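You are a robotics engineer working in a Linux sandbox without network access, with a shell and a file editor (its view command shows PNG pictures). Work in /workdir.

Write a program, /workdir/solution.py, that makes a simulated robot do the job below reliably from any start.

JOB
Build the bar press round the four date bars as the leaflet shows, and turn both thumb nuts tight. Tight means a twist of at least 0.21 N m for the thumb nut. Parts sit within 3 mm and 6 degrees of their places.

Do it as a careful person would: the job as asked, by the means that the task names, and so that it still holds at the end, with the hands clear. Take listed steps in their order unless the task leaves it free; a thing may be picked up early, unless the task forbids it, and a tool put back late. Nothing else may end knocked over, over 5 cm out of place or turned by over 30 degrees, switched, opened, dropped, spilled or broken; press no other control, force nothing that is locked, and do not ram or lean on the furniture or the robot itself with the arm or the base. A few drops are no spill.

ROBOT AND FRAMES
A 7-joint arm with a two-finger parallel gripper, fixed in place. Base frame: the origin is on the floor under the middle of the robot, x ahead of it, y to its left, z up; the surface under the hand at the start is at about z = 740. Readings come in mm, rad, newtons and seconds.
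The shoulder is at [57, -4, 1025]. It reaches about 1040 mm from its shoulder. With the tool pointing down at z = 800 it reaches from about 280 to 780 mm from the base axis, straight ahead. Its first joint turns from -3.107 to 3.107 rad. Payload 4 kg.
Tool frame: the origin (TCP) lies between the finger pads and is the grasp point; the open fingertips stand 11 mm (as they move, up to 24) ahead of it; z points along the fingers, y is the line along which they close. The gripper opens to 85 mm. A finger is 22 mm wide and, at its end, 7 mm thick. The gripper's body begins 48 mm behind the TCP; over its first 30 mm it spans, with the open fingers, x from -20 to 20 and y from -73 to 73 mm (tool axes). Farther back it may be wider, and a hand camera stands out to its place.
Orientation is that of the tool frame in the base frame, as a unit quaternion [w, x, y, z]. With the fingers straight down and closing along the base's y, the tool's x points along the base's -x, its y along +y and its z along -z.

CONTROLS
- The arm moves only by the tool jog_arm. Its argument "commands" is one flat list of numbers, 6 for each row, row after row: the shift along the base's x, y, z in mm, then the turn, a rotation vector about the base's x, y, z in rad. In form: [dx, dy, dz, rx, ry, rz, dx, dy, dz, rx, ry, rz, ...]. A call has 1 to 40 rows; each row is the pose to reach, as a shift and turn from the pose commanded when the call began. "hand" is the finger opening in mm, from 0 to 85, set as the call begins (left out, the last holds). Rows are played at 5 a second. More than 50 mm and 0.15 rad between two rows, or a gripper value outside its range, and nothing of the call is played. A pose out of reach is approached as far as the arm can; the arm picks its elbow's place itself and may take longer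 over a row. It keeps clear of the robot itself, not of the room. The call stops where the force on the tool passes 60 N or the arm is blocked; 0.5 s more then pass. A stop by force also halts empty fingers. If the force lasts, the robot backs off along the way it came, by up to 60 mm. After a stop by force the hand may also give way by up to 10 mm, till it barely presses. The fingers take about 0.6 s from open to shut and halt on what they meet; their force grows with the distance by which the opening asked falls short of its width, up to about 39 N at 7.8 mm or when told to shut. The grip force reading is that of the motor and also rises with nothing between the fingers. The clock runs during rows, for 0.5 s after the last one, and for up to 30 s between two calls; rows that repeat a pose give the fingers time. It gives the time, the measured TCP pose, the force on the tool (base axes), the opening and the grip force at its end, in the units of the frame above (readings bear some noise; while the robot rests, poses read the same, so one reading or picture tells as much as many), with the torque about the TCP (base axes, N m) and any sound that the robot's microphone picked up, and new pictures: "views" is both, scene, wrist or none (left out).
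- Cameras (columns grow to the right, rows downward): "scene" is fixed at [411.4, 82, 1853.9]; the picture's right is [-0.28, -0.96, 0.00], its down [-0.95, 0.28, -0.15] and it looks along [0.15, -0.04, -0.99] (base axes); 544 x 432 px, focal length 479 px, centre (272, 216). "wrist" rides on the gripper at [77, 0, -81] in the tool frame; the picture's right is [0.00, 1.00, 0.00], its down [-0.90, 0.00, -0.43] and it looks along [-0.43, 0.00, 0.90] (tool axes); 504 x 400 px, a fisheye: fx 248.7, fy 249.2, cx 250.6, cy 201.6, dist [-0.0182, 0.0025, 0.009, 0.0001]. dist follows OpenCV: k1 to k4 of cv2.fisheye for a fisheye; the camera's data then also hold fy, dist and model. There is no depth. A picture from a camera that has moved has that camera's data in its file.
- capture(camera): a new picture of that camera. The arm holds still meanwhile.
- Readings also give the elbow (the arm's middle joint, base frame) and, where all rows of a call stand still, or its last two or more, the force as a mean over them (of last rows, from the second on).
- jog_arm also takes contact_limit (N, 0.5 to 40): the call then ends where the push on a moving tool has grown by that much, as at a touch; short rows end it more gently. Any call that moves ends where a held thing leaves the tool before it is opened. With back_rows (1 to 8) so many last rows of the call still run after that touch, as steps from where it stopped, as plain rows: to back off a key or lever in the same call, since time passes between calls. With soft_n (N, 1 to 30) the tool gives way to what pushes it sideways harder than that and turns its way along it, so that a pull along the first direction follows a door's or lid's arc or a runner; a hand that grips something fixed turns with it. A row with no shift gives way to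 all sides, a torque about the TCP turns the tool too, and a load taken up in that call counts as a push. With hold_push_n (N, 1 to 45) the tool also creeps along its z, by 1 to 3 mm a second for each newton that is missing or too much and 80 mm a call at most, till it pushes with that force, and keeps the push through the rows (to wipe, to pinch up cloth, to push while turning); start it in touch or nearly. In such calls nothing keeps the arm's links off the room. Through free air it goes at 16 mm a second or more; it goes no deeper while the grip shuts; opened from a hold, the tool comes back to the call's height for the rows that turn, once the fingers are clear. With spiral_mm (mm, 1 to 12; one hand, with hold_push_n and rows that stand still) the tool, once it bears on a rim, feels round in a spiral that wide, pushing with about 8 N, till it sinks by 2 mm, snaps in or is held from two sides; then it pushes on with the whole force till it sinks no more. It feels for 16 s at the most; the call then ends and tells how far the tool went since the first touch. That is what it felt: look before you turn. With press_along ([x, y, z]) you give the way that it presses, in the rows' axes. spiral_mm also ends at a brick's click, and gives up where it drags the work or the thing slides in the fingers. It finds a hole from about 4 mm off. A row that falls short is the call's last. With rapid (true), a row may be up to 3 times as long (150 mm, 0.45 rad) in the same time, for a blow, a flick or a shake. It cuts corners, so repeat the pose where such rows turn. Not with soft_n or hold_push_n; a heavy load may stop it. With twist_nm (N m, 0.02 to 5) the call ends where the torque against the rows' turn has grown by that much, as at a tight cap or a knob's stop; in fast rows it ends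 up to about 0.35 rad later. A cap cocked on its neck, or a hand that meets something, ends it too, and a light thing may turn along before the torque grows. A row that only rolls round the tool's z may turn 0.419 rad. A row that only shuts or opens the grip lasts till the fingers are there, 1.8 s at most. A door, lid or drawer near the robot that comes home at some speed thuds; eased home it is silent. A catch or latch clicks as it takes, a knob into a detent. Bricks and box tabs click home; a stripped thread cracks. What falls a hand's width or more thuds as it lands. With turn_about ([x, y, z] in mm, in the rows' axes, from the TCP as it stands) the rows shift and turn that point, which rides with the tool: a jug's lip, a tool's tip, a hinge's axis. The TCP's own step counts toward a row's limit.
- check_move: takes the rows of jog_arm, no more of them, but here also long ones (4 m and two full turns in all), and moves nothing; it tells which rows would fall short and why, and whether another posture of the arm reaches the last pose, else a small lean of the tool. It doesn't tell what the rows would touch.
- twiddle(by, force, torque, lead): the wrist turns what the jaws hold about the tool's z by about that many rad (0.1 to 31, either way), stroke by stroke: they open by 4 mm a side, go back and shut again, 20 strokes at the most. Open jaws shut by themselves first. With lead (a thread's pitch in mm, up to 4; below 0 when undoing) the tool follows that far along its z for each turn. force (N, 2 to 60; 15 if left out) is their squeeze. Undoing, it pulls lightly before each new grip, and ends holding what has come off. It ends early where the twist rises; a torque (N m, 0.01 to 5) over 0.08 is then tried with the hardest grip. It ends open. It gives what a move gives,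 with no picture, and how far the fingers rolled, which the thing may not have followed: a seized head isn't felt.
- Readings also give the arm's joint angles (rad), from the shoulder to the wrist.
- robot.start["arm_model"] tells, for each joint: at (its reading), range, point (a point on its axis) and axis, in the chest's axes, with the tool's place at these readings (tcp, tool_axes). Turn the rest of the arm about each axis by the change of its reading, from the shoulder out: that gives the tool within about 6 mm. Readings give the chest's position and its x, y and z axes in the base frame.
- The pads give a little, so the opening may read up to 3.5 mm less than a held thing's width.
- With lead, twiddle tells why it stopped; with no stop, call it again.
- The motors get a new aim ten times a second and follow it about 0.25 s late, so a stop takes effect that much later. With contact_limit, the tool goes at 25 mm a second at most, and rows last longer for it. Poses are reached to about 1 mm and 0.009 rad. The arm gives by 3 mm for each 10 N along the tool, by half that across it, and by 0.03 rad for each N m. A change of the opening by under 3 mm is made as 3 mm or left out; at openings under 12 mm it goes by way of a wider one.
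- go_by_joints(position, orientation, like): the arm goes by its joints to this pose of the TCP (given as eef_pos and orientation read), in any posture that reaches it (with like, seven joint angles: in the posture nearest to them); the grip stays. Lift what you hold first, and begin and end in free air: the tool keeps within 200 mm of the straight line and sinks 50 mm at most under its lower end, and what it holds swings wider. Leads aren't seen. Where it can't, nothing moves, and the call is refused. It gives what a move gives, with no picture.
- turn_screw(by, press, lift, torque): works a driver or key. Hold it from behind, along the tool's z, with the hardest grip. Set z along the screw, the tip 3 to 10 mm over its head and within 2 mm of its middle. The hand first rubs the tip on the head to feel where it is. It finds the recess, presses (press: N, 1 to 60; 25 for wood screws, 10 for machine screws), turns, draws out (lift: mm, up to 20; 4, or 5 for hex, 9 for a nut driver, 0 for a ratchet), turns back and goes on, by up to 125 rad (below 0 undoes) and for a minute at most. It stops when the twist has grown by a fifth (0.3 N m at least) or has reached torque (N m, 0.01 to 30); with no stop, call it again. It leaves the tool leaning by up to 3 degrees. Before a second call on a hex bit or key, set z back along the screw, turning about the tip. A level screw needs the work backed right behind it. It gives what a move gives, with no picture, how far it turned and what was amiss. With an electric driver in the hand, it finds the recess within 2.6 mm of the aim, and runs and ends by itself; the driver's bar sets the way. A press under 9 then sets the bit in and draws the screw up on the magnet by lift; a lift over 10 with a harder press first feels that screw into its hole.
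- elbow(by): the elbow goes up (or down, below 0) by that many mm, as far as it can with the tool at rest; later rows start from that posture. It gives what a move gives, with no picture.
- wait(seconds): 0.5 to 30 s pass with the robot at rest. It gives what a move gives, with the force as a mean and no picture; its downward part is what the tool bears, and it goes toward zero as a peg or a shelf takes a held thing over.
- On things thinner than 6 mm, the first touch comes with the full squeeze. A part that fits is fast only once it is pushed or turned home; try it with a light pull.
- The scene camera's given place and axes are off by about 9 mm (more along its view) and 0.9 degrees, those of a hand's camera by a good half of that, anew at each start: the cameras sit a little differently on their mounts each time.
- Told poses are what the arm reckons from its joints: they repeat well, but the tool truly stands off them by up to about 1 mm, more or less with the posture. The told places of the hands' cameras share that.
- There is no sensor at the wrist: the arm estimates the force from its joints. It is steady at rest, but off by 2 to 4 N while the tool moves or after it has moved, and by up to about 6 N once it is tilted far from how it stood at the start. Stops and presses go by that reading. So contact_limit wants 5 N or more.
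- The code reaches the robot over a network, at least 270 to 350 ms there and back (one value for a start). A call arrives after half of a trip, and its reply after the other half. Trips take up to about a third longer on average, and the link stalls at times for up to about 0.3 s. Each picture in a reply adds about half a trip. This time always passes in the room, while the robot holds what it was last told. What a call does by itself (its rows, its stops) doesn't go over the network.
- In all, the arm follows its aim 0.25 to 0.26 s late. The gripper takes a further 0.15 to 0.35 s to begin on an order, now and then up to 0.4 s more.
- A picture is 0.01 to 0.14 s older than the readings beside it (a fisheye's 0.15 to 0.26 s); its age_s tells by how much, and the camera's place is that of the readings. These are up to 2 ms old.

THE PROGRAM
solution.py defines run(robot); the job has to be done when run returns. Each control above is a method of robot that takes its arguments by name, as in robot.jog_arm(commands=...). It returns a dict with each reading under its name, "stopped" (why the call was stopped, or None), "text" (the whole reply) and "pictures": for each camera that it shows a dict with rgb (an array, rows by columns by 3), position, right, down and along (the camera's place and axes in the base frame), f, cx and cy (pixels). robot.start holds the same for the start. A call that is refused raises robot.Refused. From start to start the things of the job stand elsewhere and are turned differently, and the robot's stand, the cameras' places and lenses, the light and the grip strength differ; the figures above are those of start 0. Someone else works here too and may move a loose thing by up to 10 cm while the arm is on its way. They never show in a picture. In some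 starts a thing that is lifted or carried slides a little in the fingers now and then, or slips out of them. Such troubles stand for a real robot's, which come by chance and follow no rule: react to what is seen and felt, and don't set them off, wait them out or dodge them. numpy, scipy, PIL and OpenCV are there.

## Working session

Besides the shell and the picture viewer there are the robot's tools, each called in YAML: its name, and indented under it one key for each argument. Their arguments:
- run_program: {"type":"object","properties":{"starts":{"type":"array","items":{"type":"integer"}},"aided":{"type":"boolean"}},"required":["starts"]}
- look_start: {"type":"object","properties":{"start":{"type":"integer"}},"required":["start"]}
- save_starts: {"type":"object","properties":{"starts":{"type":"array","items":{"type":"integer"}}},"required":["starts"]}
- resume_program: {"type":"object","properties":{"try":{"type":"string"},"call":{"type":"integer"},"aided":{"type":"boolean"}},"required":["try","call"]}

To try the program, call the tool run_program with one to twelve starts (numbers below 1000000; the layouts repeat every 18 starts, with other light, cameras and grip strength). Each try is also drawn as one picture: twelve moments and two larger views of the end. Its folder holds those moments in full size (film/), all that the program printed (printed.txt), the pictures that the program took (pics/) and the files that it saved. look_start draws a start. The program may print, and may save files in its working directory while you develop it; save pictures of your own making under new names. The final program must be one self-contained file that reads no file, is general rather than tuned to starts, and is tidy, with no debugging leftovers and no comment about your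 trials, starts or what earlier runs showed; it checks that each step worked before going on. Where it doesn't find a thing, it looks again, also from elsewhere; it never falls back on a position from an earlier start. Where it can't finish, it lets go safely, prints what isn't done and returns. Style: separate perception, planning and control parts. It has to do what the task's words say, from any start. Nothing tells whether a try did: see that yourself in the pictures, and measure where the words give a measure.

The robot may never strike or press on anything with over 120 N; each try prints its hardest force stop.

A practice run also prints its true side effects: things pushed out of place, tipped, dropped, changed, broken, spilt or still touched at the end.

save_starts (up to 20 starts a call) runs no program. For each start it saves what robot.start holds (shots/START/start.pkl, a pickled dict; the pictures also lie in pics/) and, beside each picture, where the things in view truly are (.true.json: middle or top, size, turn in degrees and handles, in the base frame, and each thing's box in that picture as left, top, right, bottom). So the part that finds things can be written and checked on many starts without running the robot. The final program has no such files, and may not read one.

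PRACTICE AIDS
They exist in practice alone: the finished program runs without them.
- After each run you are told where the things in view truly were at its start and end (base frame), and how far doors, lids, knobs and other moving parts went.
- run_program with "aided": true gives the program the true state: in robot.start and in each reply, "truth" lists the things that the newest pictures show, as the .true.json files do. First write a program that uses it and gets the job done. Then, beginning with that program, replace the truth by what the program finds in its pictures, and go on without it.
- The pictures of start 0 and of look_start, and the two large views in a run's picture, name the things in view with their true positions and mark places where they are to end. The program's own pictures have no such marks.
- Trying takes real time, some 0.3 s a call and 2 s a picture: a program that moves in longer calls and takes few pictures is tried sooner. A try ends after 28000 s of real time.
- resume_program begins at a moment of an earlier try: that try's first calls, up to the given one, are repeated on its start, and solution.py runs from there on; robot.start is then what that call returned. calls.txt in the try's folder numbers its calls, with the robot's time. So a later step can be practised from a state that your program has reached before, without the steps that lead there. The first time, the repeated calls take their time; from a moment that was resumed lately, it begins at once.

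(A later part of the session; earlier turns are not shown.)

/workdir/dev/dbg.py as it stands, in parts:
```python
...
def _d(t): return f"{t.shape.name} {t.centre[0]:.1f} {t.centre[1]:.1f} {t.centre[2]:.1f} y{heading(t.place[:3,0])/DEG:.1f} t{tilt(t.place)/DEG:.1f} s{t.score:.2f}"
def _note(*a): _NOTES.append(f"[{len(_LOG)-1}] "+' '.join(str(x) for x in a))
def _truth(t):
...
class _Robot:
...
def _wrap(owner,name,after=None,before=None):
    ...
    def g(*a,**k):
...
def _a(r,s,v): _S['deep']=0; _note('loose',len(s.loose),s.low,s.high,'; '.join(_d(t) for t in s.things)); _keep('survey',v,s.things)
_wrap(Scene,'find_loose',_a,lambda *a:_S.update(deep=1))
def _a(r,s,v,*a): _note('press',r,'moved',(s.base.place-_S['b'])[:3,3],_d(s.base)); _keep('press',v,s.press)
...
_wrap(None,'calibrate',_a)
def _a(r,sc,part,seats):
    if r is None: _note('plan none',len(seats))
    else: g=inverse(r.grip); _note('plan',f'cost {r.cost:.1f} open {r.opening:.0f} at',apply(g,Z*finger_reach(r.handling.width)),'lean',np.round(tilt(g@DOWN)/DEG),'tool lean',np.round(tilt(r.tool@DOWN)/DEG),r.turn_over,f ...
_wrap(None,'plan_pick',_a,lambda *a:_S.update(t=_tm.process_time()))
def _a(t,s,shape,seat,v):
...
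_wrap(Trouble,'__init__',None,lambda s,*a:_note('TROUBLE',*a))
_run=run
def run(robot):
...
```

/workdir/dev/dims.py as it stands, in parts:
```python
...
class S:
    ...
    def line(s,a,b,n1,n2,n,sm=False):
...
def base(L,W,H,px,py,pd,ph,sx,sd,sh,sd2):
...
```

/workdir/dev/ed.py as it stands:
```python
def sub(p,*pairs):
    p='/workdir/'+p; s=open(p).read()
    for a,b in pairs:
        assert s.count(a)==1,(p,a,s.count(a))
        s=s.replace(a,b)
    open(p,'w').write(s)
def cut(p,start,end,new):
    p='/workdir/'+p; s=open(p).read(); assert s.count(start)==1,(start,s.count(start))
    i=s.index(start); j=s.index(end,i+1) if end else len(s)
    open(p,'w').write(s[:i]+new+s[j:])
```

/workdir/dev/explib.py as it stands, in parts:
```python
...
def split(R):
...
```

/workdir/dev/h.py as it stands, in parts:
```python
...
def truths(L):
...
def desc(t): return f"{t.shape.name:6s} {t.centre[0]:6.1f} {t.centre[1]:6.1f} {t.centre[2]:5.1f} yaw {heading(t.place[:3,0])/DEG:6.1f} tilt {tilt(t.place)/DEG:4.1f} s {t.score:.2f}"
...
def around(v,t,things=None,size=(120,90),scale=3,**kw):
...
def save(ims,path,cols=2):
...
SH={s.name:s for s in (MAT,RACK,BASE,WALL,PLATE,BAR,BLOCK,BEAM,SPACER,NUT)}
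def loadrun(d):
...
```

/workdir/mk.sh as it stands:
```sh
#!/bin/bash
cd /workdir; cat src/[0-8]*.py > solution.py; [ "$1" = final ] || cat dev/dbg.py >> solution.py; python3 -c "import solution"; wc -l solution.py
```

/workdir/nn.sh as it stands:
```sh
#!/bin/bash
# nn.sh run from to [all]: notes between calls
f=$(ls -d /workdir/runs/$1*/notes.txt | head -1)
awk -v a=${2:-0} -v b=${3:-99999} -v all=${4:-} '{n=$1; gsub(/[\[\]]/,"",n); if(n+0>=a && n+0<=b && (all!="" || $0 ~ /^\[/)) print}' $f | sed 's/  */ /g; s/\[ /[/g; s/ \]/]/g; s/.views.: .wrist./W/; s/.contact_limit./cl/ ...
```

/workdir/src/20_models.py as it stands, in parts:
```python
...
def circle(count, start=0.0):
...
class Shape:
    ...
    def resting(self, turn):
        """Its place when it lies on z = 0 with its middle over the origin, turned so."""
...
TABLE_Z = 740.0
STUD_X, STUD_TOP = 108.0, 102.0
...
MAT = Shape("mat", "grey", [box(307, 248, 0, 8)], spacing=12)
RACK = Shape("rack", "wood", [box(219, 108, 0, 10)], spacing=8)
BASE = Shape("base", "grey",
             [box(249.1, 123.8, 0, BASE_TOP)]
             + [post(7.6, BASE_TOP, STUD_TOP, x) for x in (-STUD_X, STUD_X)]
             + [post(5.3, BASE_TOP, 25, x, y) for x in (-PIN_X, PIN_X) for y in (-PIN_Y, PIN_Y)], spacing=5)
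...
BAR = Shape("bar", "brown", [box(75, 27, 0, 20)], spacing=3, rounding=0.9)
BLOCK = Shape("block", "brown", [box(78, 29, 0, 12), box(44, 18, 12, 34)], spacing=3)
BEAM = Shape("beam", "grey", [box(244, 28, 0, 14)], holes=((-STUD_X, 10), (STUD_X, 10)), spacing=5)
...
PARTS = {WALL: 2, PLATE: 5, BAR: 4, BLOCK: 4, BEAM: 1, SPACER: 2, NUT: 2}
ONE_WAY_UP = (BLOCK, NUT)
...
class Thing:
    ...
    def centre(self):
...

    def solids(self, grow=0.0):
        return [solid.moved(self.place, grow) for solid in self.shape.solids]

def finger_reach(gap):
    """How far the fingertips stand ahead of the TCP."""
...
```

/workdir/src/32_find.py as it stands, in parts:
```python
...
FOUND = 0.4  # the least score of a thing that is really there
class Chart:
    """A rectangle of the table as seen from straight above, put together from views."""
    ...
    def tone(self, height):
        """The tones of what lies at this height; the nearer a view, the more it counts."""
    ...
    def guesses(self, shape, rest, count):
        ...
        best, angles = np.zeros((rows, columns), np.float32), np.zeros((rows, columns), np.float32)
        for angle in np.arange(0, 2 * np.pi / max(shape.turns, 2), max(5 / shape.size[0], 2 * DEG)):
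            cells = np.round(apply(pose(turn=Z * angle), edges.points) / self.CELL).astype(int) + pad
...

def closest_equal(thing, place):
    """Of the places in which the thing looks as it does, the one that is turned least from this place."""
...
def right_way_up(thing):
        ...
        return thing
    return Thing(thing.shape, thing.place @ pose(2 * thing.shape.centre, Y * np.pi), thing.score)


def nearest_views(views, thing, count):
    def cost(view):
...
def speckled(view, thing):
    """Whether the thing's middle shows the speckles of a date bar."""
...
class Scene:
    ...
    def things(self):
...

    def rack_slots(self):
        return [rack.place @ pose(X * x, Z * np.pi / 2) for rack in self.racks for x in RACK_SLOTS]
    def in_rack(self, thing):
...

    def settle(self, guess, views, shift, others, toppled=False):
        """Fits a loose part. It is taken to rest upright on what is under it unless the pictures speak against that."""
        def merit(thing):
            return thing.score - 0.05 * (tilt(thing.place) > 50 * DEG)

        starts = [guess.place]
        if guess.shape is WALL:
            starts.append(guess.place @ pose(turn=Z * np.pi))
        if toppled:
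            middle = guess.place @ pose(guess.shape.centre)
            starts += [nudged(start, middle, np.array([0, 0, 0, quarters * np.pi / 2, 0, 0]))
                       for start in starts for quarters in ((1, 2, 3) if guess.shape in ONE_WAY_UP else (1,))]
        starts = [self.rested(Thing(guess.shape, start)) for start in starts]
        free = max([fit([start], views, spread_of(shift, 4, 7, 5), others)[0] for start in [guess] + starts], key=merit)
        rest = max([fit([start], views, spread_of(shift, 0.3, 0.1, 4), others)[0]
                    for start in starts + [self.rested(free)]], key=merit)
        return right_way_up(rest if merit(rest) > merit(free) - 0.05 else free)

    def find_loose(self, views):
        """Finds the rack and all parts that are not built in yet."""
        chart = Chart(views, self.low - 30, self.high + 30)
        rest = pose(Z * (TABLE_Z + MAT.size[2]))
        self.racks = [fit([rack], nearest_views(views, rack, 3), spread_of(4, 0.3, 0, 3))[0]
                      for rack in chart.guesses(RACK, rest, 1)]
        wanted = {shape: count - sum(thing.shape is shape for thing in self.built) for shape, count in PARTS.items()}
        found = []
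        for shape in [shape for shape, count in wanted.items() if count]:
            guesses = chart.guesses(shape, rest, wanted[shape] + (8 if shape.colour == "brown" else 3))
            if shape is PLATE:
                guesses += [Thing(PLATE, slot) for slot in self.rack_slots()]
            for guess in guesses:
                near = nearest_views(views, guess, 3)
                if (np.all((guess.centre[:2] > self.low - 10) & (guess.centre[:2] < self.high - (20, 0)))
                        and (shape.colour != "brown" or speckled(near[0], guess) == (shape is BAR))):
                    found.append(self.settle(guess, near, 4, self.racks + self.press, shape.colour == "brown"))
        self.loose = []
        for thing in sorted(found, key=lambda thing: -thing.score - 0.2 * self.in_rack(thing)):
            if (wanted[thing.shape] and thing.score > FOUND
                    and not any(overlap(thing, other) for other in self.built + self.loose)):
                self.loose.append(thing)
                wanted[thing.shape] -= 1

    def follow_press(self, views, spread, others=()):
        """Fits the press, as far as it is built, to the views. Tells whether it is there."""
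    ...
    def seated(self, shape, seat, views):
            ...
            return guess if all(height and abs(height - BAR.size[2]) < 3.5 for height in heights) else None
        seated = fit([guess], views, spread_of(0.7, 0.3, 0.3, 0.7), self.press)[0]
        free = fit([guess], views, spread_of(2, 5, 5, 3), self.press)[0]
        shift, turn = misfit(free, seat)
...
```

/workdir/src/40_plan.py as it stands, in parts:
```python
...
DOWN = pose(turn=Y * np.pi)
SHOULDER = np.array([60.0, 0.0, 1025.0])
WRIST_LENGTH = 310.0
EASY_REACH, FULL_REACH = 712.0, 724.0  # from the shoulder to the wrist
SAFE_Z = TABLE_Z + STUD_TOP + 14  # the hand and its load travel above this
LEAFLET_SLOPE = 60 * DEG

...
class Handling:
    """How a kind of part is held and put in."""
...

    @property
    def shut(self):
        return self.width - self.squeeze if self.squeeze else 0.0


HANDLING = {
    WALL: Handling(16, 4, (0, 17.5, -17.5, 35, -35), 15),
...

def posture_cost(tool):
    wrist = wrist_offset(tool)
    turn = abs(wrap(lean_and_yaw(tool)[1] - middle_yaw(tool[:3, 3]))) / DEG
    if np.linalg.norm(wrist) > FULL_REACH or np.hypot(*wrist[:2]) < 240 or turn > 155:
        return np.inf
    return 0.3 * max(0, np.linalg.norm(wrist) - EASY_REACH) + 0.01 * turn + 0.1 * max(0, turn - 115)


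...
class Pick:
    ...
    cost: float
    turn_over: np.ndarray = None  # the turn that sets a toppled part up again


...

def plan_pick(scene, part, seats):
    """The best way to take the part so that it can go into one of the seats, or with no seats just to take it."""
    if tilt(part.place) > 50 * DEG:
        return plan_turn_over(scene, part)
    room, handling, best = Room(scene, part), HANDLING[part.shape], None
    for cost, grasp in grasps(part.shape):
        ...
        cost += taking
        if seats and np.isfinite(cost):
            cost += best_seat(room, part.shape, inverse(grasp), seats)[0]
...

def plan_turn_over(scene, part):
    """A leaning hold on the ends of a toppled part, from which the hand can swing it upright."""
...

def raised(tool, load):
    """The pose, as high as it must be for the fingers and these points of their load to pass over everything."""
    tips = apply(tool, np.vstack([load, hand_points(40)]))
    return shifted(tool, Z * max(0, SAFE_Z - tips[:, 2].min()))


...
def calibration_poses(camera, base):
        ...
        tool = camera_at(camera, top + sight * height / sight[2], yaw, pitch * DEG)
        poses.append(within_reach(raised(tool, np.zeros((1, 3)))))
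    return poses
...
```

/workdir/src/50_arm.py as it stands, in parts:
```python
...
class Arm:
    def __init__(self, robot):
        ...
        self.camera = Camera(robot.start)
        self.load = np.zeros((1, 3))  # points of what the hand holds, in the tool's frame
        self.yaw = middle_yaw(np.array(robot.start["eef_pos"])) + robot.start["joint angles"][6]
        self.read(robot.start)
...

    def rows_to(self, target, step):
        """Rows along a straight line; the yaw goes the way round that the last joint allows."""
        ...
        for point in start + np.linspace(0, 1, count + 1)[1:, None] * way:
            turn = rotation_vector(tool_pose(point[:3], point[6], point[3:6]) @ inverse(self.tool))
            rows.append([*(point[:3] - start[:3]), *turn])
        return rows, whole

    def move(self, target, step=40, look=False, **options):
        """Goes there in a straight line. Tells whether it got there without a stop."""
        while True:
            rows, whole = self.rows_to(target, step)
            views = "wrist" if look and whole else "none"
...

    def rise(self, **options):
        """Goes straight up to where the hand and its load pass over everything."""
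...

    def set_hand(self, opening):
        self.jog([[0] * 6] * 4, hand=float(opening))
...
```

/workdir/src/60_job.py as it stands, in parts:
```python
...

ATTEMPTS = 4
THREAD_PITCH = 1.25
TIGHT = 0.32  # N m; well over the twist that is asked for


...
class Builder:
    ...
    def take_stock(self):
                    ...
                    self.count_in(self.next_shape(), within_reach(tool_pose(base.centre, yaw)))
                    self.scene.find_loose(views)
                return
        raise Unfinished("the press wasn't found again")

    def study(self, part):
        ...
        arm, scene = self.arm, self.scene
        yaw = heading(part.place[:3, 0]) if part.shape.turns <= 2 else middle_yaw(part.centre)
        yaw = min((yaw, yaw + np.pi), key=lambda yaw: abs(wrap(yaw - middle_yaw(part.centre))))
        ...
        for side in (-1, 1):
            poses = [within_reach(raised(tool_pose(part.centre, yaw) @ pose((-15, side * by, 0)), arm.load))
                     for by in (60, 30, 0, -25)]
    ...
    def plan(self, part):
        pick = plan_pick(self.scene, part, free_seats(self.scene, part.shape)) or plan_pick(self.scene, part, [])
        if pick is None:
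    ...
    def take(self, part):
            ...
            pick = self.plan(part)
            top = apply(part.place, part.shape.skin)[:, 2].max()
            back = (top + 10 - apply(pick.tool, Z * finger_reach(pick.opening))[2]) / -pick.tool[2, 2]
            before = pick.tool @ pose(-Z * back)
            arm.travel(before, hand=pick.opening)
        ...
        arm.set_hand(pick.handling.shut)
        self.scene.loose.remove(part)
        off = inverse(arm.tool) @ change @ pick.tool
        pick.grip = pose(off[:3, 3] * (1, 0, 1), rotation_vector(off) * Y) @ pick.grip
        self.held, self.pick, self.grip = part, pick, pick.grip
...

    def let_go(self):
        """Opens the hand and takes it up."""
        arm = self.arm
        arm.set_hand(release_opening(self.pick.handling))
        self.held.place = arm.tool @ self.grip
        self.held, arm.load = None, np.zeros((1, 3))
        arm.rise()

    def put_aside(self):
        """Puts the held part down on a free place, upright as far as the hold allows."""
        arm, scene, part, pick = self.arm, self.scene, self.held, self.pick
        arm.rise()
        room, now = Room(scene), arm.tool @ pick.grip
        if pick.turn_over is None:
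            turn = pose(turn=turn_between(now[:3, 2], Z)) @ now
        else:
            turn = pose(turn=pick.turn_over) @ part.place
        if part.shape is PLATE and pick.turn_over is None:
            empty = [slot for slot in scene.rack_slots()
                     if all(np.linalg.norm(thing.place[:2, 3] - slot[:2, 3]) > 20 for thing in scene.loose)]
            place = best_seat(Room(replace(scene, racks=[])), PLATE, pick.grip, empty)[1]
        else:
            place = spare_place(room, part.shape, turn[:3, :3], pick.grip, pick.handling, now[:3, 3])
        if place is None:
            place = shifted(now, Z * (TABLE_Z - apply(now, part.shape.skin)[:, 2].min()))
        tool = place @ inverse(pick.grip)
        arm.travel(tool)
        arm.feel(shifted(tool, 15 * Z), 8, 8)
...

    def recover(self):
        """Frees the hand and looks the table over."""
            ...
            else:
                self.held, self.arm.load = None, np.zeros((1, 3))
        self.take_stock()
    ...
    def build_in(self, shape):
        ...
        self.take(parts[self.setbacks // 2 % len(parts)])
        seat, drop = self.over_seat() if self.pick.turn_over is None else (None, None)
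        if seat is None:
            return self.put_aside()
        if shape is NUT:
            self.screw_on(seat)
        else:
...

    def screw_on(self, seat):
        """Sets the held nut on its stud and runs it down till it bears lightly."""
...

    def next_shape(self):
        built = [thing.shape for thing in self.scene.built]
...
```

```bash
cd /workdir/dev; python3 - <<'E'
from ed import *
sub('src/20_models.py',('[box(78, 29, 0, 12), box(44, 18, 12, 34)], spacing=3)','[box(78, 29, 0, 12), box(42.8, 18, 11.5, 34)], spacing=3, rounding=0.45)'),
('''    def solids(self, grow=0.0):''','''    @property
    def top(self):
        return apply(self.place, self.shape.skin)[:, 2].max()

    def solids(self, grow=0.0):'''))
sub('src/40_plan.py',
('EASY_REACH, FULL_REACH =','UPPER_ARM, FOREARM = 420.0, 314.0\nEASY_REACH, FULL_REACH ='),
('SAFE_Z = TABLE_Z + STUD_TOP + 14  # the hand and its load travel above this\n','HEADROOM = 14.0  # between the highest thing and the travelling hand or its load\nWIDEST = 80.0  # that the fingers can take\n'),
('''def posture_cost(tool):
    wrist = wrist_offset(tool)
    turn = abs(wrap(lean_and_yaw(tool)[1] - middle_yaw(tool[:3, 3]))) / DEG
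    if np.linalg.norm(wrist) > FULL_REACH or np.hypot(*wrist[:2]) < 240 or turn > 155:
        return np.inf
    return 0.3 * max(0, np.linalg.norm(wrist) - EASY_REACH) + 0.01 * turn + 0.1 * max(0, turn - 115)
''','''def wrist_angles(tool):
    """The angles of the last three joints with the elbow straight up, in degrees."""
    wrist = wrist_offset(tool)
    reach = np.linalg.norm(wrist)
    bent = np.arccos(np.clip((reach ** 2 + FOREARM ** 2 - UPPER_ARM ** 2) / (2 * reach * FOREARM), -1, 1))
    forearm = pose(turn=Z * heading(wrist)) @ pose(turn=Y * (np.arccos(wrist[2] / reach) + bent))
    turn = (inverse(forearm) @ tool)[:3, :3]
    return np.array([heading(turn[:, 2]), np.arccos(np.clip(turn[2, 2], -1, 1)), heading(turn[2])]) / DEG


def posture_cost(tool):
    wrist = wrist_offset(tool)
    swivel, bend, turn = 0, 0, abs(wrap(lean_and_yaw(tool)[1] - middle_yaw(tool[:3, 3]))) / DEG
    if tilt(tool @ DOWN) > 30 * DEG:
        swivel, bend, turn = np.abs(wrist_angles(tool))
    if np.linalg.norm(wrist) > FULL_REACH or np.hypot(*wrist[:2]) < 240 or swivel > 90 or bend > 108 or turn > 155:
        return np.inf
    strain = 0.3 * max(0, np.linalg.norm(wrist) - EASY_REACH) + 0.1 * max(0, swivel - 60)
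    return strain + 0.01 * turn + 0.1 * max(0, turn - 115)
'''),
('    turn_over: np.ndarray = None  # the turn that sets a toppled part up again\n','    up: np.ndarray = None  # if the part is only taken to be put down again: which of its axes is to point up then\n'),
('''    if tilt(part.place) > 50 * DEG:
        return plan_turn_over(scene, part)
    room, handling, best''','''    room, handling, best'''),
('''def raised(tool, load):
    """The pose, as high as it must be for the fingers and these points of their load to pass over everything."""
    tips = apply(tool, np.vstack([load, hand_points(40)]))
    return shifted(tool, Z * max(0, SAFE_Z - tips[:, 2].min()))
''','''def raised(tool, skyline=TABLE_Z + STUD_TOP, load=np.zeros((0, 3))):
    """The pose, as high as it must be for the hand and these points of its load to pass over the skyline."""
    lowest = apply(tool, np.vstack([load, hand_points(40)]))[:, 2].min()
    return shifted(tool, Z * max(0, skyline + HEADROOM - lowest))
'''),
('within_reach(raised(tool, np.zeros((1, 3))))','within_reach(raised(tool))'),
('def plan_pick(scene, part, seats):\n    """The best way to take the part so that it can go into one of the seats, or with no seats just to take it."""','def plan_upright_pick(scene, part, seats):\n    """The best way to take an upright part so that it can go into one of the seats, or None."""'),
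('        if seats and np.isfinite(cost):','        if np.isfinite(cost):'),
)
cut('src/40_plan.py','def plan_turn_over(scene, part):','def raised(tool','''def turns_needed(shape, up):
    """How often a part that lies with this axis of its own upward has yet to be taken and turned by a quarter.

    A hand can only turn a part about the line along which it closes, so long parts go by way of standing on end.
    """
    axis = np.argmax(np.abs(up))
    if axis == 2:
        return 2 if shape in ONE_WAY_UP and up[2] < 0 else 0
    return 2 if shape.size[0] > WIDEST and axis == 1 or shape is BLOCK and axis == 0 else 1


def pinched(shape, tip):
    """What lies between the pads with the fingertips there, in the part's frame: its area and its ends along y."""
    pads = apply(tip, np.stack(np.meshgrid(np.arange(-10.5, 11), 0, np.arange(-29.5, 0)), -1).reshape(-1, 3))
    axis, inside, ends = tip[:3, 1], False, [np.inf, -np.inf]
    for solid in shape.solids:
        middle, half = (solid.place[:3, 3] - tip[:3, 3]) @ axis, abs(solid.half @ axis)
        touched = solid.distance(pads + middle * axis) < 0
        if touched.any():
            inside, ends = inside | touched, [min(ends[0], middle - half), max(ends[1], middle + half)]
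    return np.sum(inside), ends


def any_grasps(part):
    """The ways to pinch a part however it lies: each with a cost, the width, and the tool's pose in the part's frame."""
    shape, up = part.shape, part.place[2, :3]
    level = unit(np.cross(up, Z) + 1e-6 * X)
    axes = [X, Y, Z] if shape.turns <= 2 else [level] if abs(up[2]) < 0.98 else circle(8)[:4]
    for axis in [axis for axis in axes if abs(axis @ up) < 0.77]:
        rise = unit(up - axis * (axis @ up))
        floor = (shape.skin @ rise).min() + 1
        offsets = (0,) if shape.turns > 2 or abs(axis[0]) > 0.5 else (0, 0.2, -0.2, 0.35, -0.35)
        for pitch, offset, deep, higher in itertools.product((0, 20, -20, 35, -35, 45, -45, 55, -55), offsets,
                                                             (7, 3, -1), (0, 4, 9, 15)):
            along = -pose(turn=axis * pitch * DEG)[:3, :3] @ rise
            tip = shape.centre + offset * shape.size[0] * X + deep * along
            tip = tip + rise * (higher + max(0, floor + 11 * abs(np.sin(pitch * DEG)) - tip @ rise))
            tip = pose(tip, np.column_stack([np.cross(axis, along), axis, along]))
            area, (one, other) = pinched(shape, tip)
            if area >= 5 and other - one <= WIDEST:
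                cost = 40 / np.sqrt(area) + 0.2 * abs(offset) * shape.size[0] + 0.3 * higher
                grasp = tip @ pose((0, (one + other) / 2, -finger_reach(other - one)))
                yield cost, other - one, grasp
                yield cost, other - one, grasp @ pose(turn=Z * np.pi)


def laid_down(shape, grip, width, up):
    """The place on z = 0 of the held part with this axis upward; it lies higher where the hand is in the way."""
    place = shape.resting(turn_between(up, Z) if up[2] > -0.5 else X * np.pi)
    drop = max(0, 1.5 - apply(place @ inverse(grip), hand_points(round(width)))[:, 2].min())
    return shifted(place, drop * Z), drop


def plan_turn_over(scene, part):
    """The way to take a part that can't be built in as it lies which leaves it best off when put down, or None."""
    room, shape, options = Room(scene, part), part.shape, []
    for cost, width, grasp in any_grasps(part):
        across = Z if abs(grasp[2, 1]) < 0.5 else X
        for up in [side * axis for side in (1, -1) for axis in (across, np.cross(across, grasp[:3, 1]))]:
            lean = np.arccos(np.clip(-up @ grasp[:3, 2], -1, 1)) / DEG
            if lean < 58:
                options.append((cost + 0.15 * lean + 60 * turns_needed(shape, up), width, grasp, up))
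    best = None
    for cost, width, grasp, up in sorted(options, key=lambda option: option[0]):
        if best and cost > best.cost - 2:
            break
        handling = Handling(width, 0, (0,), 0, HANDLING[shape].squeeze)
        taking, tool, opening = best_approach(room, part.place @ grasp, handling, (0,))
        if np.isfinite(taking):
            place, drop = laid_down(shape, inverse(grasp), width, up)
            palm = apply(grasp, hand_points(round(opening)))
            clear = min(solid.distance(palm).min() for solid in shape.solids) > 2
            if clear and drop <= (0 if abs(up[0]) > 0.5 else 5) and (not best or cost + taking + 2 * drop < best.cost):
                best = Pick(tool, opening, inverse(grasp), handling, cost + taking + 2 * drop, up)
    return best


def plan_pick(scene, part):
    """The best way to take the part: if it can be, so that it goes straight into the press. Or None."""
    upright = tilt(part.place) < 35 * DEG
    return upright and plan_upright_pick(scene, part, free_seats(scene, part.shape)) or plan_turn_over(scene, part)


def spare_places(scene, shape, grip, width, up):
    """The free and flat places on which the held part can be put down with this axis upward, handiest first."""
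    room, rest = Room(scene), laid_down(shape, grip, width, up)[0]
    outline = apply(rest, shape.skin[::3]) * (1, 1, 0)
    outline = outline + (25 if abs(up[0]) > 0.5 else 12) * unit(outline)
    grid = np.meshgrid(*[np.arange(low + 50, high - 40, 20) for low, high in zip(scene.low, scene.high)], 0)
    options = []
    for spot, yaw in itertools.product(np.stack(grid, -1).reshape(-1, 3), np.arange(12) * np.pi / 6):
        place = pose(spot, Z * yaw)
        points = apply(place, outline)
        edge = min((points[:, :2] - scene.low).min(), (scene.high - points[:, :2]).min())
        cost = posture_cost(shifted(place, Z * TABLE_Z) @ rest @ inverse(grip))
        cost += 0.03 * abs(np.linalg.norm((spot - SHOULDER)[:2]) - 470) + 0.1 * max(0, 70 - edge)
        if edge > 10 and np.isfinite(cost):
            options.append((cost, place, points))
    for _, place, points in sorted(options, key=lambda option: option[0]):
        ground = scene.ground(points, scene.mats + scene.racks + [scene.base])
        if np.ptp(ground) < 1 and ground[0] < TABLE_Z + MAT.size[2] + 1 and room.crowding(points + Z * (ground[0] + 9)) < 1:
            place = shifted(place, Z * ground[0]) @ rest
            tool = place @ inverse(grip)
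            if room.cost(tool, min(85, width + 18), -tool[:3, 2]) + posture_cost(raised(tool, load=apply(grip, shape.skin))) < 15:
                yield place


def spare_place(scene, shape, grip, width, up):
    """A place to put the held part down, if possible one from which it can be taken a step further. Or None."""
    places = list(itertools.islice(spare_places(scene, shape, grip, width, up), 0, 60, 5))
    for place in places:
        pick = plan_pick(scene, right_way_up(Thing(shape, place)))
        if pick and (pick.up is None or turns_needed(shape, pick.up) < turns_needed(shape, up)):
            return place
    return places[0] if places else None


''')
E
cat > t24.py <<'E'
from h import *
import sys
def scene_of(run):
    cam,V,L,C,F=loadrun(run); th=[t for n,tag,ns,t in F if tag=='survey'][0]
    import re
    m=re.search(r'loose \d+ \[(.*?)\] \[(.*?)\]',open(glob.glob(f'/workdir/runs/{run}*')[0]+'/notes.txt').read())
    lo,hi=[np.array(g.split(),float) for g in m.groups()]
    return Scene(lo,hi,[t for t in th if t.shape is MAT],[t for t in th if t.shape is BASE][0],[t for t in th if t.shape is RACK],[],[t for t in th if t.shape not in (MAT,BASE,RACK)])
if __name__=='__main__':
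  rng=np.random.default_rng(int(sys.argv[2]) if len(sys.argv)>2 else 0)
  for run in ('015_start6','015_start3','015_start7','014_start4','014_start5'):
   for name in sys.argv[1].split(','):
    sc=scene_of(run); flip=name.endswith('!'); shape=SH[name.rstrip('!')]
    for s in PARTS:
        if s is shape: break
        for seat in all_seats(sc,s): sc.built.append(Thing(s,seat))
        sc.loose=[t for t in sc.loose if t.shape is not s]
    part=[t for t in sc.loose if t.shape is shape][0]; sc.loose.remove(part)
    while True:
        p=sc.rested(Thing(shape,pose((*rng.uniform(sc.low+40,sc.high-40),760),Z*rng.uniform(0,7))@pose(turn=X*np.pi/(1 if flip else 2))))
        if abs(p.centre[1])<400 and not any(overlap(p,o) for o in sc.loose+sc.press+sc.racks): break
    out=f'{run} {name} {p.centre.round()}'
    for k in range(5):
        t=time.time(); sc.loose.append(p); pick=plan_pick(sc,p); sc.loose.remove(p)
        if not pick: out+=' NONE'; break
        if pick.up is None: out+=' direct'; break
        pl=spare_place(sc,shape,pick.grip,pick.handling.width,pick.up)
        if pl is None: out+=' NOPLACE'; break
        p=right_way_up(sc.rested(Thing(shape,pl)))
        out+=f' | w{pick.handling.width:.0f} c{pick.cost:.0f} l{tilt(pick.tool@DOWN)/DEG:.0f}>{tilt(pl@inverse(pick.grip)@DOWN)/DEG:.0f} n{turns_needed(shape,pick.up)} {p.centre[:2].round()} {time.time()-t:.0f}s'
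    print(out)
E
python3 t24.py wall,plate
```

```text
015_start6 wall [586. 208. 766.] | w28 c133 l11>9 n2 [545. -93.] 4s | w28 c75 l35>55 n1 [525. -73.] 4s | w16 c14 l35>55 n0 [685. -13.] 3s direct
015_start6 plate [704. 266. 749.] | w32 c82 l35>46 n1 [ 465. -234.] 4s | w4 c13 l45>45 n0 [ 485. -214.] 4s direct
015_start3 wall [438. -62. 754.] | w28 c125 l2>4 n2 [510. -89.] 5s | w28 c77 l35>55 n1 [ 490. -209.] 4s | w16 c13 l35>55 n0 [570. 112.] 3s direct
015_start3 plate [364. 196. 748.] | w32 c135 l21>14 n2 [530. -68.] 3s | w32 c86 l35>55 n1 [ 509. -148.] 2s | w4 c13 l35>55 n0 [ 490. -168.] 2s direct
015_start7 wall [722. 207. 748.] | w28 c76 l35>55 n1 [ 506. -144.] 3s | w16 c14 l35>55 n0 [606.  76.] 3s direct
015_start7 plate [659.  60. 742.] | w32 c87 l35>55 n1 [ 506. -144.] 3s | w4 c13 l35>55 n0 [ 506. -184.] 2s direct
014_start4 wall [ 686. -280.  756.] | w28 c76 l35>55 n1 [505. 146.] 4s | w16 c14 l35>55 n0 [685.  46.] 3s direct
014_start4 plate [483. 324. 756.] NONE
014_start5 wall [ 550. -341.  756.] | w28 c95 l35>55 n1 [511. 149.] 4s | w16 c14 l35>55 n0 [ 732. -270.] 3s direct
014_start5 plate [ 581. -321.  750.] | w32 c88 l35>55 n1 [511. 129.] 3s | w4 c13 l35>55 n0 [ 552. -230.] 3s direct
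```

```bash
cd /workdir/dev; python3 - <<'E'
from ed import *
sub('src/50_arm.py',
("        self.load = np.zeros((1, 3))  # points of what the hand holds, in the tool's frame\n","        self.load = np.zeros((0, 3))  # points of what the hand holds, in the tool's frame\n        self.skyline = TABLE_Z + STUD_TOP  # the top of the highest thing on the table\n"),
('    def rows_to(self, target, step):','    def rows_to(self, target, step, high):'),
('''            turn = rotation_vector(tool_pose(point[:3], point[6], point[3:6]) @ inverse(self.tool))
            rows.append([*(point[:3] - start[:3]), *turn])
''','''            tool = tool_pose(point[:3], point[6], point[3:6])
            tool = raised(tool, self.skyline, self.load) if high else tool
            rows.append([*(tool[:3, 3] - start[:3]), *rotation_vector(tool @ inverse(self.tool))])
'''),
('''    def move(self, target, step=40, look=False, **options):
        """Goes there in a straight line. Tells whether it got there without a stop."""
        while True:
            rows, whole = self.rows_to(target, step)''','''    def move(self, target, step=36, look=False, high=False, **options):
        """Goes there in a straight line, or else high over everything. Tells whether it got there without a stop."""
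        while True:
            rows, whole = self.rows_to(target, step, high)'''))
cut('src/50_arm.py','    def rise(self, **options):','    def set_hand(self','''    def above(self, tool):
        """The pose over this one in which the hand and its load pass over everything."""
        high = raised(tool, self.skyline, self.load)
        if np.linalg.norm(wrist_offset(high)) > FULL_REACH:
            high = raised(within_reach(high), self.skyline, self.load)
        return high

    def rise(self, **options):
        above = self.above(self.tool)
        if above[2, 3] > self.tool[2, 3] + 3:
            self.move(above, 25, **options)

    def travel(self, target, **options):
        """Goes over everything to the place above the target."""
        self.rise()
        above = self.above(target)
        if not self.move(above, high=True, **options) or self.error(above) > 15:
            raise Trouble(f"the arm didn't get there: {self.reply['stopped']}")

''')
sub('src/60_job.py',
('within_reach(raised(tool_pose(part.centre, yaw) @ pose((-15, side * by, 0)), arm.load))','within_reach(arm.above(tool_pose(part.centre, yaw) @ pose((-15, side * by, 0))))'),
("yaw = heading(part.place[:3, 0]) if part.shape.turns <= 2 else middle_yaw(part.centre)","along = part.place[:3, 0] if abs(part.place[2, 0]) < 0.7 else part.place[:3, 2]\n        yaw = heading(along) if part.shape.turns <= 2 else middle_yaw(part.centre)"),
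('plan_pick(self.scene, part, free_seats(self.scene, part.shape)) or plan_pick(self.scene, part, [])','plan_pick(self.scene, part)'),
('''            top = apply(part.place, part.shape.skin)[:, 2].max()
            back = (top + 10 - apply(pick.tool, Z * finger_reach(pick.opening))[2]) / -pick.tool[2, 2]
            before = pick.tool @ pose(-Z * back)''','''            back = (part.top + 10 - apply(pick.tool, Z * finger_reach(pick.opening))[2]) / -pick.tool[2, 2]
            before = pick.tool @ pose(-Z * min(back, 50))'''),
('''        self.scene.loose.remove(part)
''','''        self.scene.loose.remove(part)
        arm.skyline = self.scene.skyline
'''),
('''                    self.scene.find_loose(views)
                return''','''                    self.scene.find_loose(views)
                    self.arm.skyline = self.scene.skyline
                return'''),
('if self.pick.turn_over is None else (None, None)','if self.pick.up is None else (None, None)'),
('''        if shape is NUT:
            self.screw_on(seat)''','''        if shape is NUT:
            self.start_nut(seat)'''))
cut('src/60_job.py','    def let_go(self):','    def recover(self):','''    def let_go(self):
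        """Opens the hand and draws it back."""
        arm, part = self.arm, self.held
        arm.set_hand(release_opening(self.pick.handling))
        part.place = arm.tool @ self.grip
        self.held, arm.load = None, np.zeros((0, 3))
        if tilt(arm.tool @ DOWN) > 30 * DEG:
            arm.move(arm.tool @ pose(-45 * Z), 8)
        arm.skyline = max(arm.skyline, part.top)
        arm.rise()

    def put_aside(self):
        """Puts the held part down on a free place, as near to upright as the hold allows."""
        arm, scene, part, handling = self.arm, self.scene, self.held, self.pick.handling
        up = Z if self.pick.up is None else self.pick.up
        place = spare_place(scene, part.shape, self.grip, handling.width, up)
        if place is None:
            raise Unfinished(f"there is no room to put the {part.shape.name} down")
        self.measure_hold(arm.look_from(place @ inverse(self.grip)))
        if arm.feel(shifted(place, 10 * Z) @ inverse(self.grip), 8, 8, look=True):
            self.measure_hold(arm.view())
            arm.feel(shifted(place, 3 * Z) @ inverse(self.grip), 3, 8)
            arm.feel(shifted(arm.tool, -Z * (2 if handling.squeeze else 8)), 0.5, 5)
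        self.let_go()
        scene.loose.append(right_way_up(scene.rested(part)))

''')
cut('src/60_job.py','    def screw_on(self, seat):','    def next_shape(self):','''    def touch_down(self, seat, offset):
        """Lowers the held nut onto its stud. Gives the height at which it touches."""
        self.arm.feel(self.tool_for(seat, self.pick.handling.rim - 6, offset), 0.5, 6)
        return self.arm.tool[2, 3]

    def start_nut(self, seat):
        """Sets the held nut on its stud and runs it down till it nearly bears."""
        arm, rim = self.arm, self.pick.handling.rim
        beside = 2.5 * arm.tool[:3, 1]
        self.aim(seat, beside)
        stud_top = self.touch_down(seat, beside)
        for offset in search_pattern(0.8)[:4]:
            arm.move(self.tool_for(seat, rim + 15), 5)
            self.aim(seat, offset)
            if self.touch_down(seat, offset) > stud_top - 1.3:
                arm.jog([[0] * 6] * 2, hold_push_n=8, spiral_mm=2)
                arm.jog([[0] * 6] * 4, hold_push_n=2)
            if arm.tool[2, 3] < stud_top - 1.3:
                break
        else:
            raise Trouble("the nut doesn't go onto the stud")
        self.held, arm.load = None, np.zeros((0, 3))
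        self.run_down(NUT_TRAVEL)

    def run_down(self, way):
        """Turns the nut between the fingers down by this many mm, or till it is tight. Tells whether it is."""
        arm, left, tight = self.arm, way / THREAD_PITCH * 2 * np.pi, False
        while left > 0.5 and not tight:
            reply = arm.twiddle(by=min(left, 31), lead=THREAD_PITCH, torque=TIGHT)
            left -= max(reply["fingers rolled"], 1)
            tight = reply["stopped"]
        arm.rise()
        return tight

    def tighten(self):
        """Turns the two nuts down in turn, a little at a time, so that the beam stays level."""
        arm, scene = self.arm, self.scene
        nuts = [thing for thing in scene.built if thing.shape is NUT]
        tight = 0
        for nut in 8 * nuts:
            yaw = middle_yaw(nut.centre)
            views = [arm.look_from(tool, hand=42) for tool in pair_of_poses(arm.above(tool_pose(nut.centre, yaw)))[::-1]]
            if not scene.follow_press(views, spread_of(3, 0.3, 0.1, 1.5)):
                self.take_stock()
                continue
            nut.place = fit([nut], views, spread_of(0.3, 3, 0.1, 0), scene.press)[0].place
            arm.feel(tool_pose(nut.place[:3, 3] + Z * (HANDLING[NUT].tip + finger_reach(29)), yaw), 4, 8)
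            tight = tight + 1 if self.run_down(0.5) else 0
            if tight == 4:
                return
        raise Unfinished("the nuts aren't tight")

''')
sub('src/60_job.py',('THREAD_PITCH = 1.25\n','THREAD_PITCH = 1.25\nNUT_TRAVEL = 8.1  # from where the thread takes to just above the spacer\n'),('ATTEMPTS = 4','ATTEMPTS = 8'),
("self.held, self.arm.load = None, np.zeros((1, 3))","self.held, self.arm.load = None, np.zeros((0, 3))"))
sub('src/32_find.py',('    def rack_slots(self):','''    @property
    def skyline(self):
        return max(thing.top for thing in self.things)

    def rack_slots(self):'''),
('''        seated = fit([guess], views, spread_of(0.7, 0.3, 0.3, 0.7), self.press)[0]
''','''        seated = fit([guess], views, spread_of(0.7, 4 if shape is NUT else 0.3, 0.3, 0.7), self.press)[0]
'''))
sub('dev/dbg.py',('def _a(r,sc,part,seats):\n    if r is None: _note(\'plan none\',len(seats))','def _a(r,s,part):\n    if r is None: _note(\'plan none\')'),
("r.turn_over,f'{","r.handling.width,r.up,f'{"),("_wrap(None,'plan_pick',_a","_wrap(Builder,'plan',_a"),
("_run=run","""_wrap(Builder,'run_down',None,lambda s,way:_note('run down',way,[(inverse(s.scene.base.place)@t.place)[:3,3] for t in s.scene.built if t.shape is NUT]))
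_wrap(Builder,'touch_down',lambda r,*a:_note('touch %.1f'%r))
_DROP={}   # name: how many are dropped on purpose
exec(open('/workdir/dev/drops.txt').read())
_rng=np.random.default_rng()
def _a(s):
    n=s.held.shape.name
    if _DROP.get(n,0)>0:
        _DROP[n]-=1; arm=s.arm; goal=arm.above(free_seats(s.scene,s.held.shape)[0]@inverse(s.grip)); f=_rng.uniform(0,0.9)*(_rng.random()<.7)
        way=(goal[:3,3]-arm.tool[:3,3])*(1,1,0); turn=np.clip(rotation_vector(goal@inverse(arm.tool))[2],-1,1)
        _note('DROP',n,round(f,2)); arm.move(shifted(arm.tool,way*f)@pose(turn=-Z*turn*f)); arm.move(shifted(arm.tool,unit(way)*(110 if f else 3)),hand=float(s.pick.handling.width+8)); arm.set_hand(0)
        raise Trouble('dropped on purpose')
_wrap(Builder,'over_seat',None,_a)
_run=run"""))
E
echo "_DROP={}" > drops.txt
python3 - <<'E'
from h import *
cam,V,L,C,F=loadrun('015_start6')
for n in (5,12,14,100,300): print(np.array(L[n]['joint angles'][2:])/DEG, wrist_angles(tool_place(L[n])))
cam,V,L,C,F=loadrun('015_start7')
vs=[V[n] for n in range(44,52)]
ch=Chart(vs,(300,-560),(800,600)); t=ch.tone(756.)
im=np.exp(np.stack([t[...,0]+(2*t[...,1]+t[...,2])/3,t[...,0]+(t[...,2]-t[...,1])/3,t[...,0]-(t[...,1]+2*t[...,2])/3],-1))*np.array([170,135,90])
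save(cv2.resize(np.clip(im,0,255).astype(np.uint8)[::-1,::-1],None,fx=2,fy=2),'/workdir/tmp/a.png')
E
```

```text
[ 22.52  56.89 -15.3   82.51  -2.41] [ -0.02  81.5  -11.61]
[ 45.89 126.11  15.13  21.43 -74.2 ] [ -51.43   32.96 -110.82]
[-29.79 124.79 -33.58  24.01  93.62] [ 52.97  32.8  112.19]
[-8.88 94.19  9.4  45.21 54.09] [-1.17 44.85 60.88]
[ 24.41  60.22 -22.29  65.2  -48.59] [ -0.88  63.24 -61.82]
```

View /workdir/tmp/a.png

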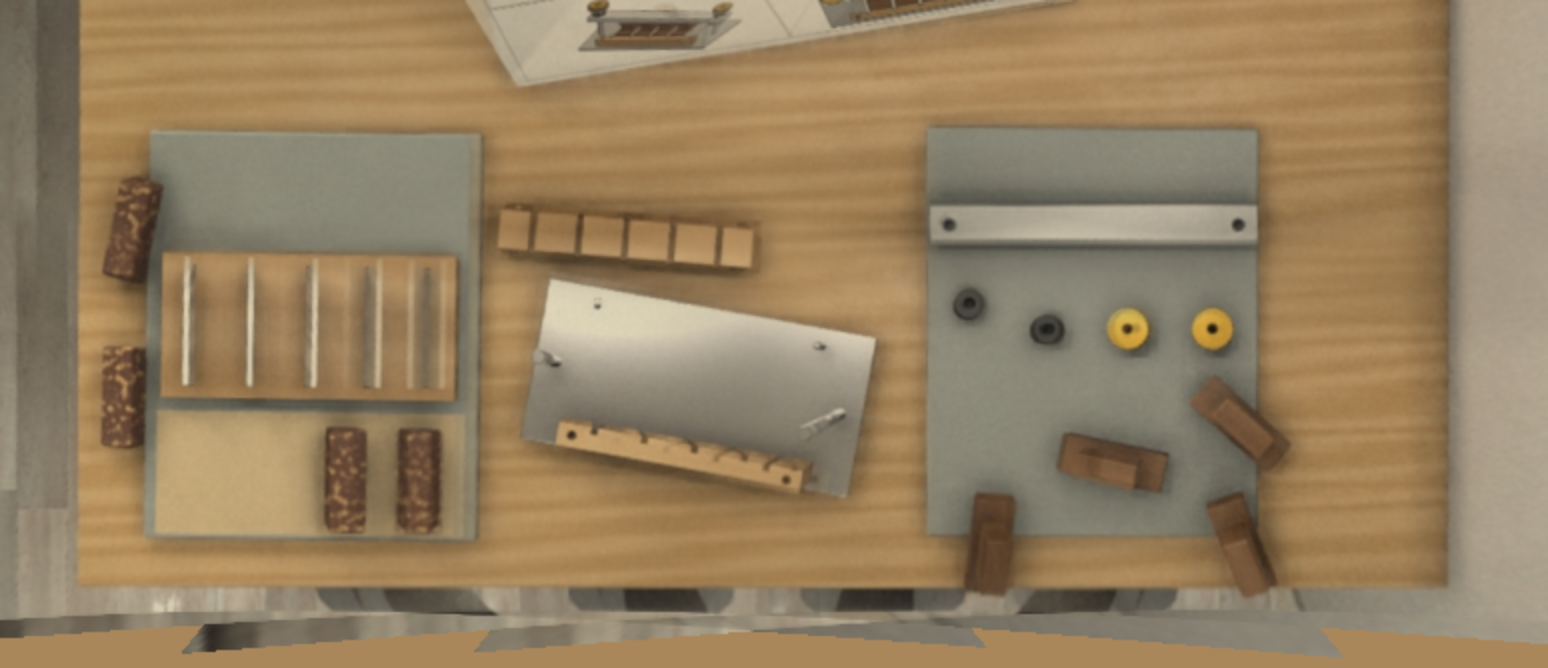

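```bash
cd /workdir/dev; python3 - <<'E'
from ed import *
sub('src/32_find.py',
('''        for angle in np.arange(0, 2 * np.pi / max(shape.turns, 2), max(5 / shape.size[0], 2 * DEG)):''','''        for angle in np.arange(0, 2 * np.pi / max(shape.turns, 2), max(5 / shape.size[0], 2 * DEG)):'''),
('def nearest_views(views, thing, count):','''def tumbled(thing, steps):
    """The thing rolled about its length in so many steps to a full turn, as far as that changes its looks."""
    shape, middle = thing.shape, thing.place @ pose(thing.shape.centre)
    rolls = np.arange(steps if shape in ONE_WAY_UP + (WALL,) else steps // 2) * 2 * np.pi / steps
    axes = circle(8)[:4] if shape.turns > 2 else [X]
    turns = [roll * axis for roll in rolls for axis in (axes if abs(np.sin(roll)) > 0.1 else [X])]
    return [Thing(shape, middle @ pose(turn=turn) @ pose(-shape.centre)) for turn in turns]


def nearest_views(views, thing, count):'''))
cut('src/32_find.py','    def settle(self, guess','    def follow_press(self','''    def settle(self, guess, views, shift, others, toppled=False):
        """Fits a loose part. It is taken to rest upright on what is under it unless the pictures speak against that."""
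        def merit(thing):
            return thing.score - 0.05 * (tilt(thing.place) > 50 * DEG)

        starts = tumbled(guess, 4) if toppled else [guess]
        if guess.shape is WALL and not toppled:
            starts += tumbled(guess, 2)[1:]
        starts = [self.rested(start) for start in starts]
        free = max([fit([start], views, spread_of(shift, 4, 7, 5), others)[0] for start in [guess] + starts], key=merit)
        rest = max([fit([start], views, spread_of(shift, 0.3, 0.1, 4), others)[0]
                    for start in starts + [self.rested(free)]], key=merit)
        return right_way_up(rest if merit(rest) > merit(free) - 0.05 else free)

    def may_be(self, guess, views):
        """Whether the guess lies on the table, and has speckles just if it is a date bar."""
        on_table = np.all((guess.centre[:2] > self.low - 10) & (guess.centre[:2] < self.high + 10))
        return on_table and (guess.shape.colour != "brown"
                             or speckled(nearest_views(views, guess, 1)[0], guess) == (guess.shape is BAR))

    def upright_parts(self, shape, count, chart, views):
        guesses = chart.guesses(shape, pose(Z * (TABLE_Z + MAT.size[2])), count + (8 if shape.colour == "brown" else 3))
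        if shape is PLATE:
            guesses += [Thing(PLATE, slot) for slot in self.rack_slots()]
        guesses += [thing for thing in self.loose if thing.shape is shape and tilt(thing.place) > 20 * DEG]
        return [self.settle(guess, nearest_views(views, guess, 3), 4, self.racks + self.press, shape.colour == "brown")
                for guess in guesses if self.may_be(guess, views)]

    def fallen_parts(self, shape, chart, views):
        """What may be parts of this kind that lie anyhow, on the table or on other things."""
        known, guesses = self.racks + self.press + self.loose, []
        for height, roll in itertools.product((4, 18, 36), (0, 90, -90)):
            guesses += chart.guesses(shape, shifted(shape.resting(X * roll * DEG), Z * (TABLE_Z + height)), 10)
        apart = []
        for guess in sorted(guesses, key=lambda guess: -guess.score):
            taken = [thing for thing in known if thing.shape is shape] + apart
            if self.may_be(guess, views) and not any(alike(guess, other) for other in taken):
                apart.append(guess)
        found = []
        for guess in apart[:8]:
            near = nearest_views(views, guess, 3)
            fits = [fit([start], near, spread_of(5, 8, 10, 5), known)[0] for start in tumbled(guess, 8)]
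            found.append(self.settle(max(fits, key=lambda thing: thing.score), near, 2, known))
        return found

    def find_loose(self, views):
        """Finds the rack and all parts that are not built in yet."""
        def accept(found):
            for thing in sorted(found, key=lambda thing: -thing.score - 0.2 * self.in_rack(thing)):
                if (missing[thing.shape] and thing.score > FOUND and thing.seen > 15
                        and not any(overlap(thing, other) for other in self.built + self.loose)):
                    self.loose.append(thing)
                    missing[thing.shape] -= 1

        chart = Chart(views, self.low - 30, self.high + 30)
        self.racks = [fit([rack], nearest_views(views, rack, 3), spread_of(4, 0.3, 0, 3))[0]
                      for rack in chart.guesses(RACK, pose(Z * (TABLE_Z + MAT.size[2])), 1)]
        missing = {shape: count - sum(thing.shape is shape for thing in self.built) for shape, count in PARTS.items()}
        found = [thing for shape, count in missing.items() if count for thing in self.upright_parts(shape, count, chart, views)]
        self.loose = []
        accept(found)
        accept([thing for shape, count in missing.items() if count for thing in self.fallen_parts(shape, chart, views)])

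''')
sub('src/32_find.py',('def closest_equal(thing, place):','''def alike(one, other):
    """Whether two things lie along the same line, as seen from above."""
    off = inverse(one.place) @ other.place
    return np.linalg.norm((one.centre - other.centre)[:2]) < 14 and (abs(off[0, 0]) > 0.97 or one.shape.turns > 2)


def closest_equal(thing, place):'''))
sub('dev/dbg.py',("_wrap(Scene,'find_loose',","_wrap(Scene,'fallen_parts',lambda r,*a:_note('fallen','; '.join(_d(t)+' '+_truth(t) for t in sorted(r,key=lambda t:-t.score)[:3])))\n_wrap(Scene,'find_loose',"))
E
cat > t25.py <<'E'
"""t25.py run n: replays find_loose on the survey that ended near call n"""
from h import *
import re,_all
def replay(run,n=None,pic=False):
    cam,V,L,C,F=loadrun(run); S=[(k,ns,t) for k,tag,ns,t in F if tag=='survey']
    m=re.search(r'loose \d+ \[(.*?)\] \[(.*?)\]',open(glob.glob(f'/workdir/runs/{run}*')[0]+'/notes.txt').read())
    lo,hi=[np.array(g.split(),float) for g in m.groups()]
    k,ns,th=min(S,key=lambda s:abs(s[0]-n))
    press=[t for j,tag,_,t in F if tag in('press','seated') and j<=k]
    press=press[-1] if press else [t for t in th if t.shape is BASE]
    sc=Scene(lo,hi,[t for t in th if t.shape is MAT],press[0],[],press[1:]); vs=[V[i] for i in ns]
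    f=Scene.fallen_parts
    def g(*a):
        r=f(*a); print('   cand',[desc(t)+f' n{t.seen}' for t in sorted(r,key=lambda t:-t.score)[:3]]); return r
    Scene.fallen_parts=g
    t=time.time(); sc.find_loose(vs); Scene.fallen_parts=f
    tr=truths(L[ns[0]:ns[-1]+1]); print(run,k,len(sc.loose)+len(sc.built),f'{time.time()-t:.0f}s')
    ims=[]
    for t in sc.loose:
        c=[q for q in tr if t.shape.name in q['name'] and np.linalg.norm(t.centre-q['centre'])<25]
        if tilt(t.place)>25*DEG or t.score<.5 or (c and c[0]['tilt']>25): print('  ',desc(t),c and (c[0]['centre'],c[0]['yaw'],c[0]['tilt']))
    return sc,vs
if __name__=='__main__':
    for a in sys.argv[1:]:
        r,n=a.split(':'); replay(r,int(n))
E
python3 t25.py 015_start7:53 015_start7:63 015_start3:35 014_start5:100; cd ..; ./nn.sh 014_start5 | grep TROUBLE | head -4
```

```text
   cand ['wall    387.6  372.6 775.6 yaw   86.0 tilt 59.8 s 0.73 n301', 'wall    387.6  383.9 773.9 yaw   85.6 tilt 65.1 s 0.72 n304', 'wall    385.9  352.7 772.5 yaw   87.0 tilt 59.9 s 0.68 n475']
015_start7 53 20 31s
   wall    387.6  372.6 775.6 yaw   86.0 tilt 59.8 s 0.73 []
   cand ['wall    383.1  302.2 789.6 yaw   88.3 tilt 70.8 s 0.67 n509', 'wall    382.1  324.1 785.7 yaw   89.3 tilt 70.8 s 0.55 n666', 'wall    383.1  363.4 785.5 yaw   89.2 tilt 76.5 s 0.52 n536']
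015_start7 63 20 30s
   wall    383.1  302.2 789.6 yaw   88.3 tilt 70.8 s 0.67 []
   cand ['wall    597.9  349.8 761.5 yaw  -94.3 tilt  0.0 s 0.69 n0', 'wall    595.7  320.9 761.8 yaw  -94.3 tilt  0.0 s 0.46 n0', 'wall    606.9  366.1 769.9 yaw   85.7 tilt 101.2 s 0.44 n620']
015_start3 35 20 31s
   wall    606.9  366.1 769.9 yaw   85.7 tilt 101.2 s 0.44 ([598.0, 349.0, 762.0], -94.0, 0)
014_start5 107 20 12s
[56] TROUBLE the plate isn't held as it should be (opening 0.0 mm)
[73] TROUBLE the plate isn't held as it should be (opening 0.0 mm)
[99] TROUBLE there is no way to take the plate
[185] TROUBLE no plate is to be seen
```

```bash
cd /workdir/dev; python3 - <<'E'
from ed import *
sub('src/32_find.py',('return Thing(thing.shape, thing.place @ pose(2 * thing.shape.centre, Y * np.pi), thing.score)','return replace(thing, place=thing.place @ pose(2 * thing.shape.centre, Y * np.pi))'))
E
cat > t26.py <<'E'
from t25 import *
cam,V,L,C,F=loadrun('015_start7'); vs=[V[n] for n in range(44,52)]
ch=Chart(vs,(330,-560),(760,600))
for h,roll in itertools.product((4,),(0,90,-90)):
    t=time.time(); g=ch.guesses(WALL,shifted(WALL.resting(X*roll*DEG),Z*(740+h)),10); print(h,roll,f'{time.time()-t:.1f}',[(*x.centre[:2].round().astype(int).tolist(),round(float(x.score),2)) for x in g])
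g=Thing(WALL,pose((621,131,740),Z*85*DEG)@WALL.resting(X*90*DEG)); near=nearest_views(vs,g,3)
for s in tumbled(g,4):
    r=fit([s],near,spread_of(5,8,10,5))[0]; print(desc(r),r.seen)
r=fit([g],near,spread_of(5,1,1,5))[0]
save([around(v,r,size=(200,110),scale=3) for v in near],'/workdir/tmp/a.png',3)
E
python3 t26.py
```

```text
4 0 0.9 [(464, 85, 0.58), (552, 526, 0.55), (570, 524, 0.55), (530, 526, 0.54), (525, 469, 0.54), (500, 526, 0.53), (610, 378, 0.53), (462, 526, 0.53), (508, 526, 0.52), (495, 256, 0.51)]
4 90 1.7 [(621, 130, 0.59), (458, 86, 0.55), (620, 98, 0.52), (624, 163, 0.51), (560, 528, 0.49), (453, 66, 0.48), (464, 116, 0.48), (532, 526, 0.48), (501, 526, 0.48), (664, 526, 0.47)]
4 -90 0.7 [(458, 86, 0.7), (378, 343, 0.66), (380, 391, 0.65), (378, 445, 0.65), (380, 364, 0.65), (378, 295, 0.63), (378, 286, 0.63), (585, 72, 0.62), (582, 55, 0.62), (588, 92, 0.62)]
wall    621.2  131.0 747.4 yaw   85.4 tilt 89.9 s 0.61 885
wall    624.3  130.6 742.2 yaw   85.5 tilt 170.0 s 0.46 808
wall    621.1  131.3 746.9 yaw   85.5 tilt 90.4 s 0.54 675
wall    618.6  131.4 739.7 yaw   85.6 tilt 25.8 s 0.41 822
```

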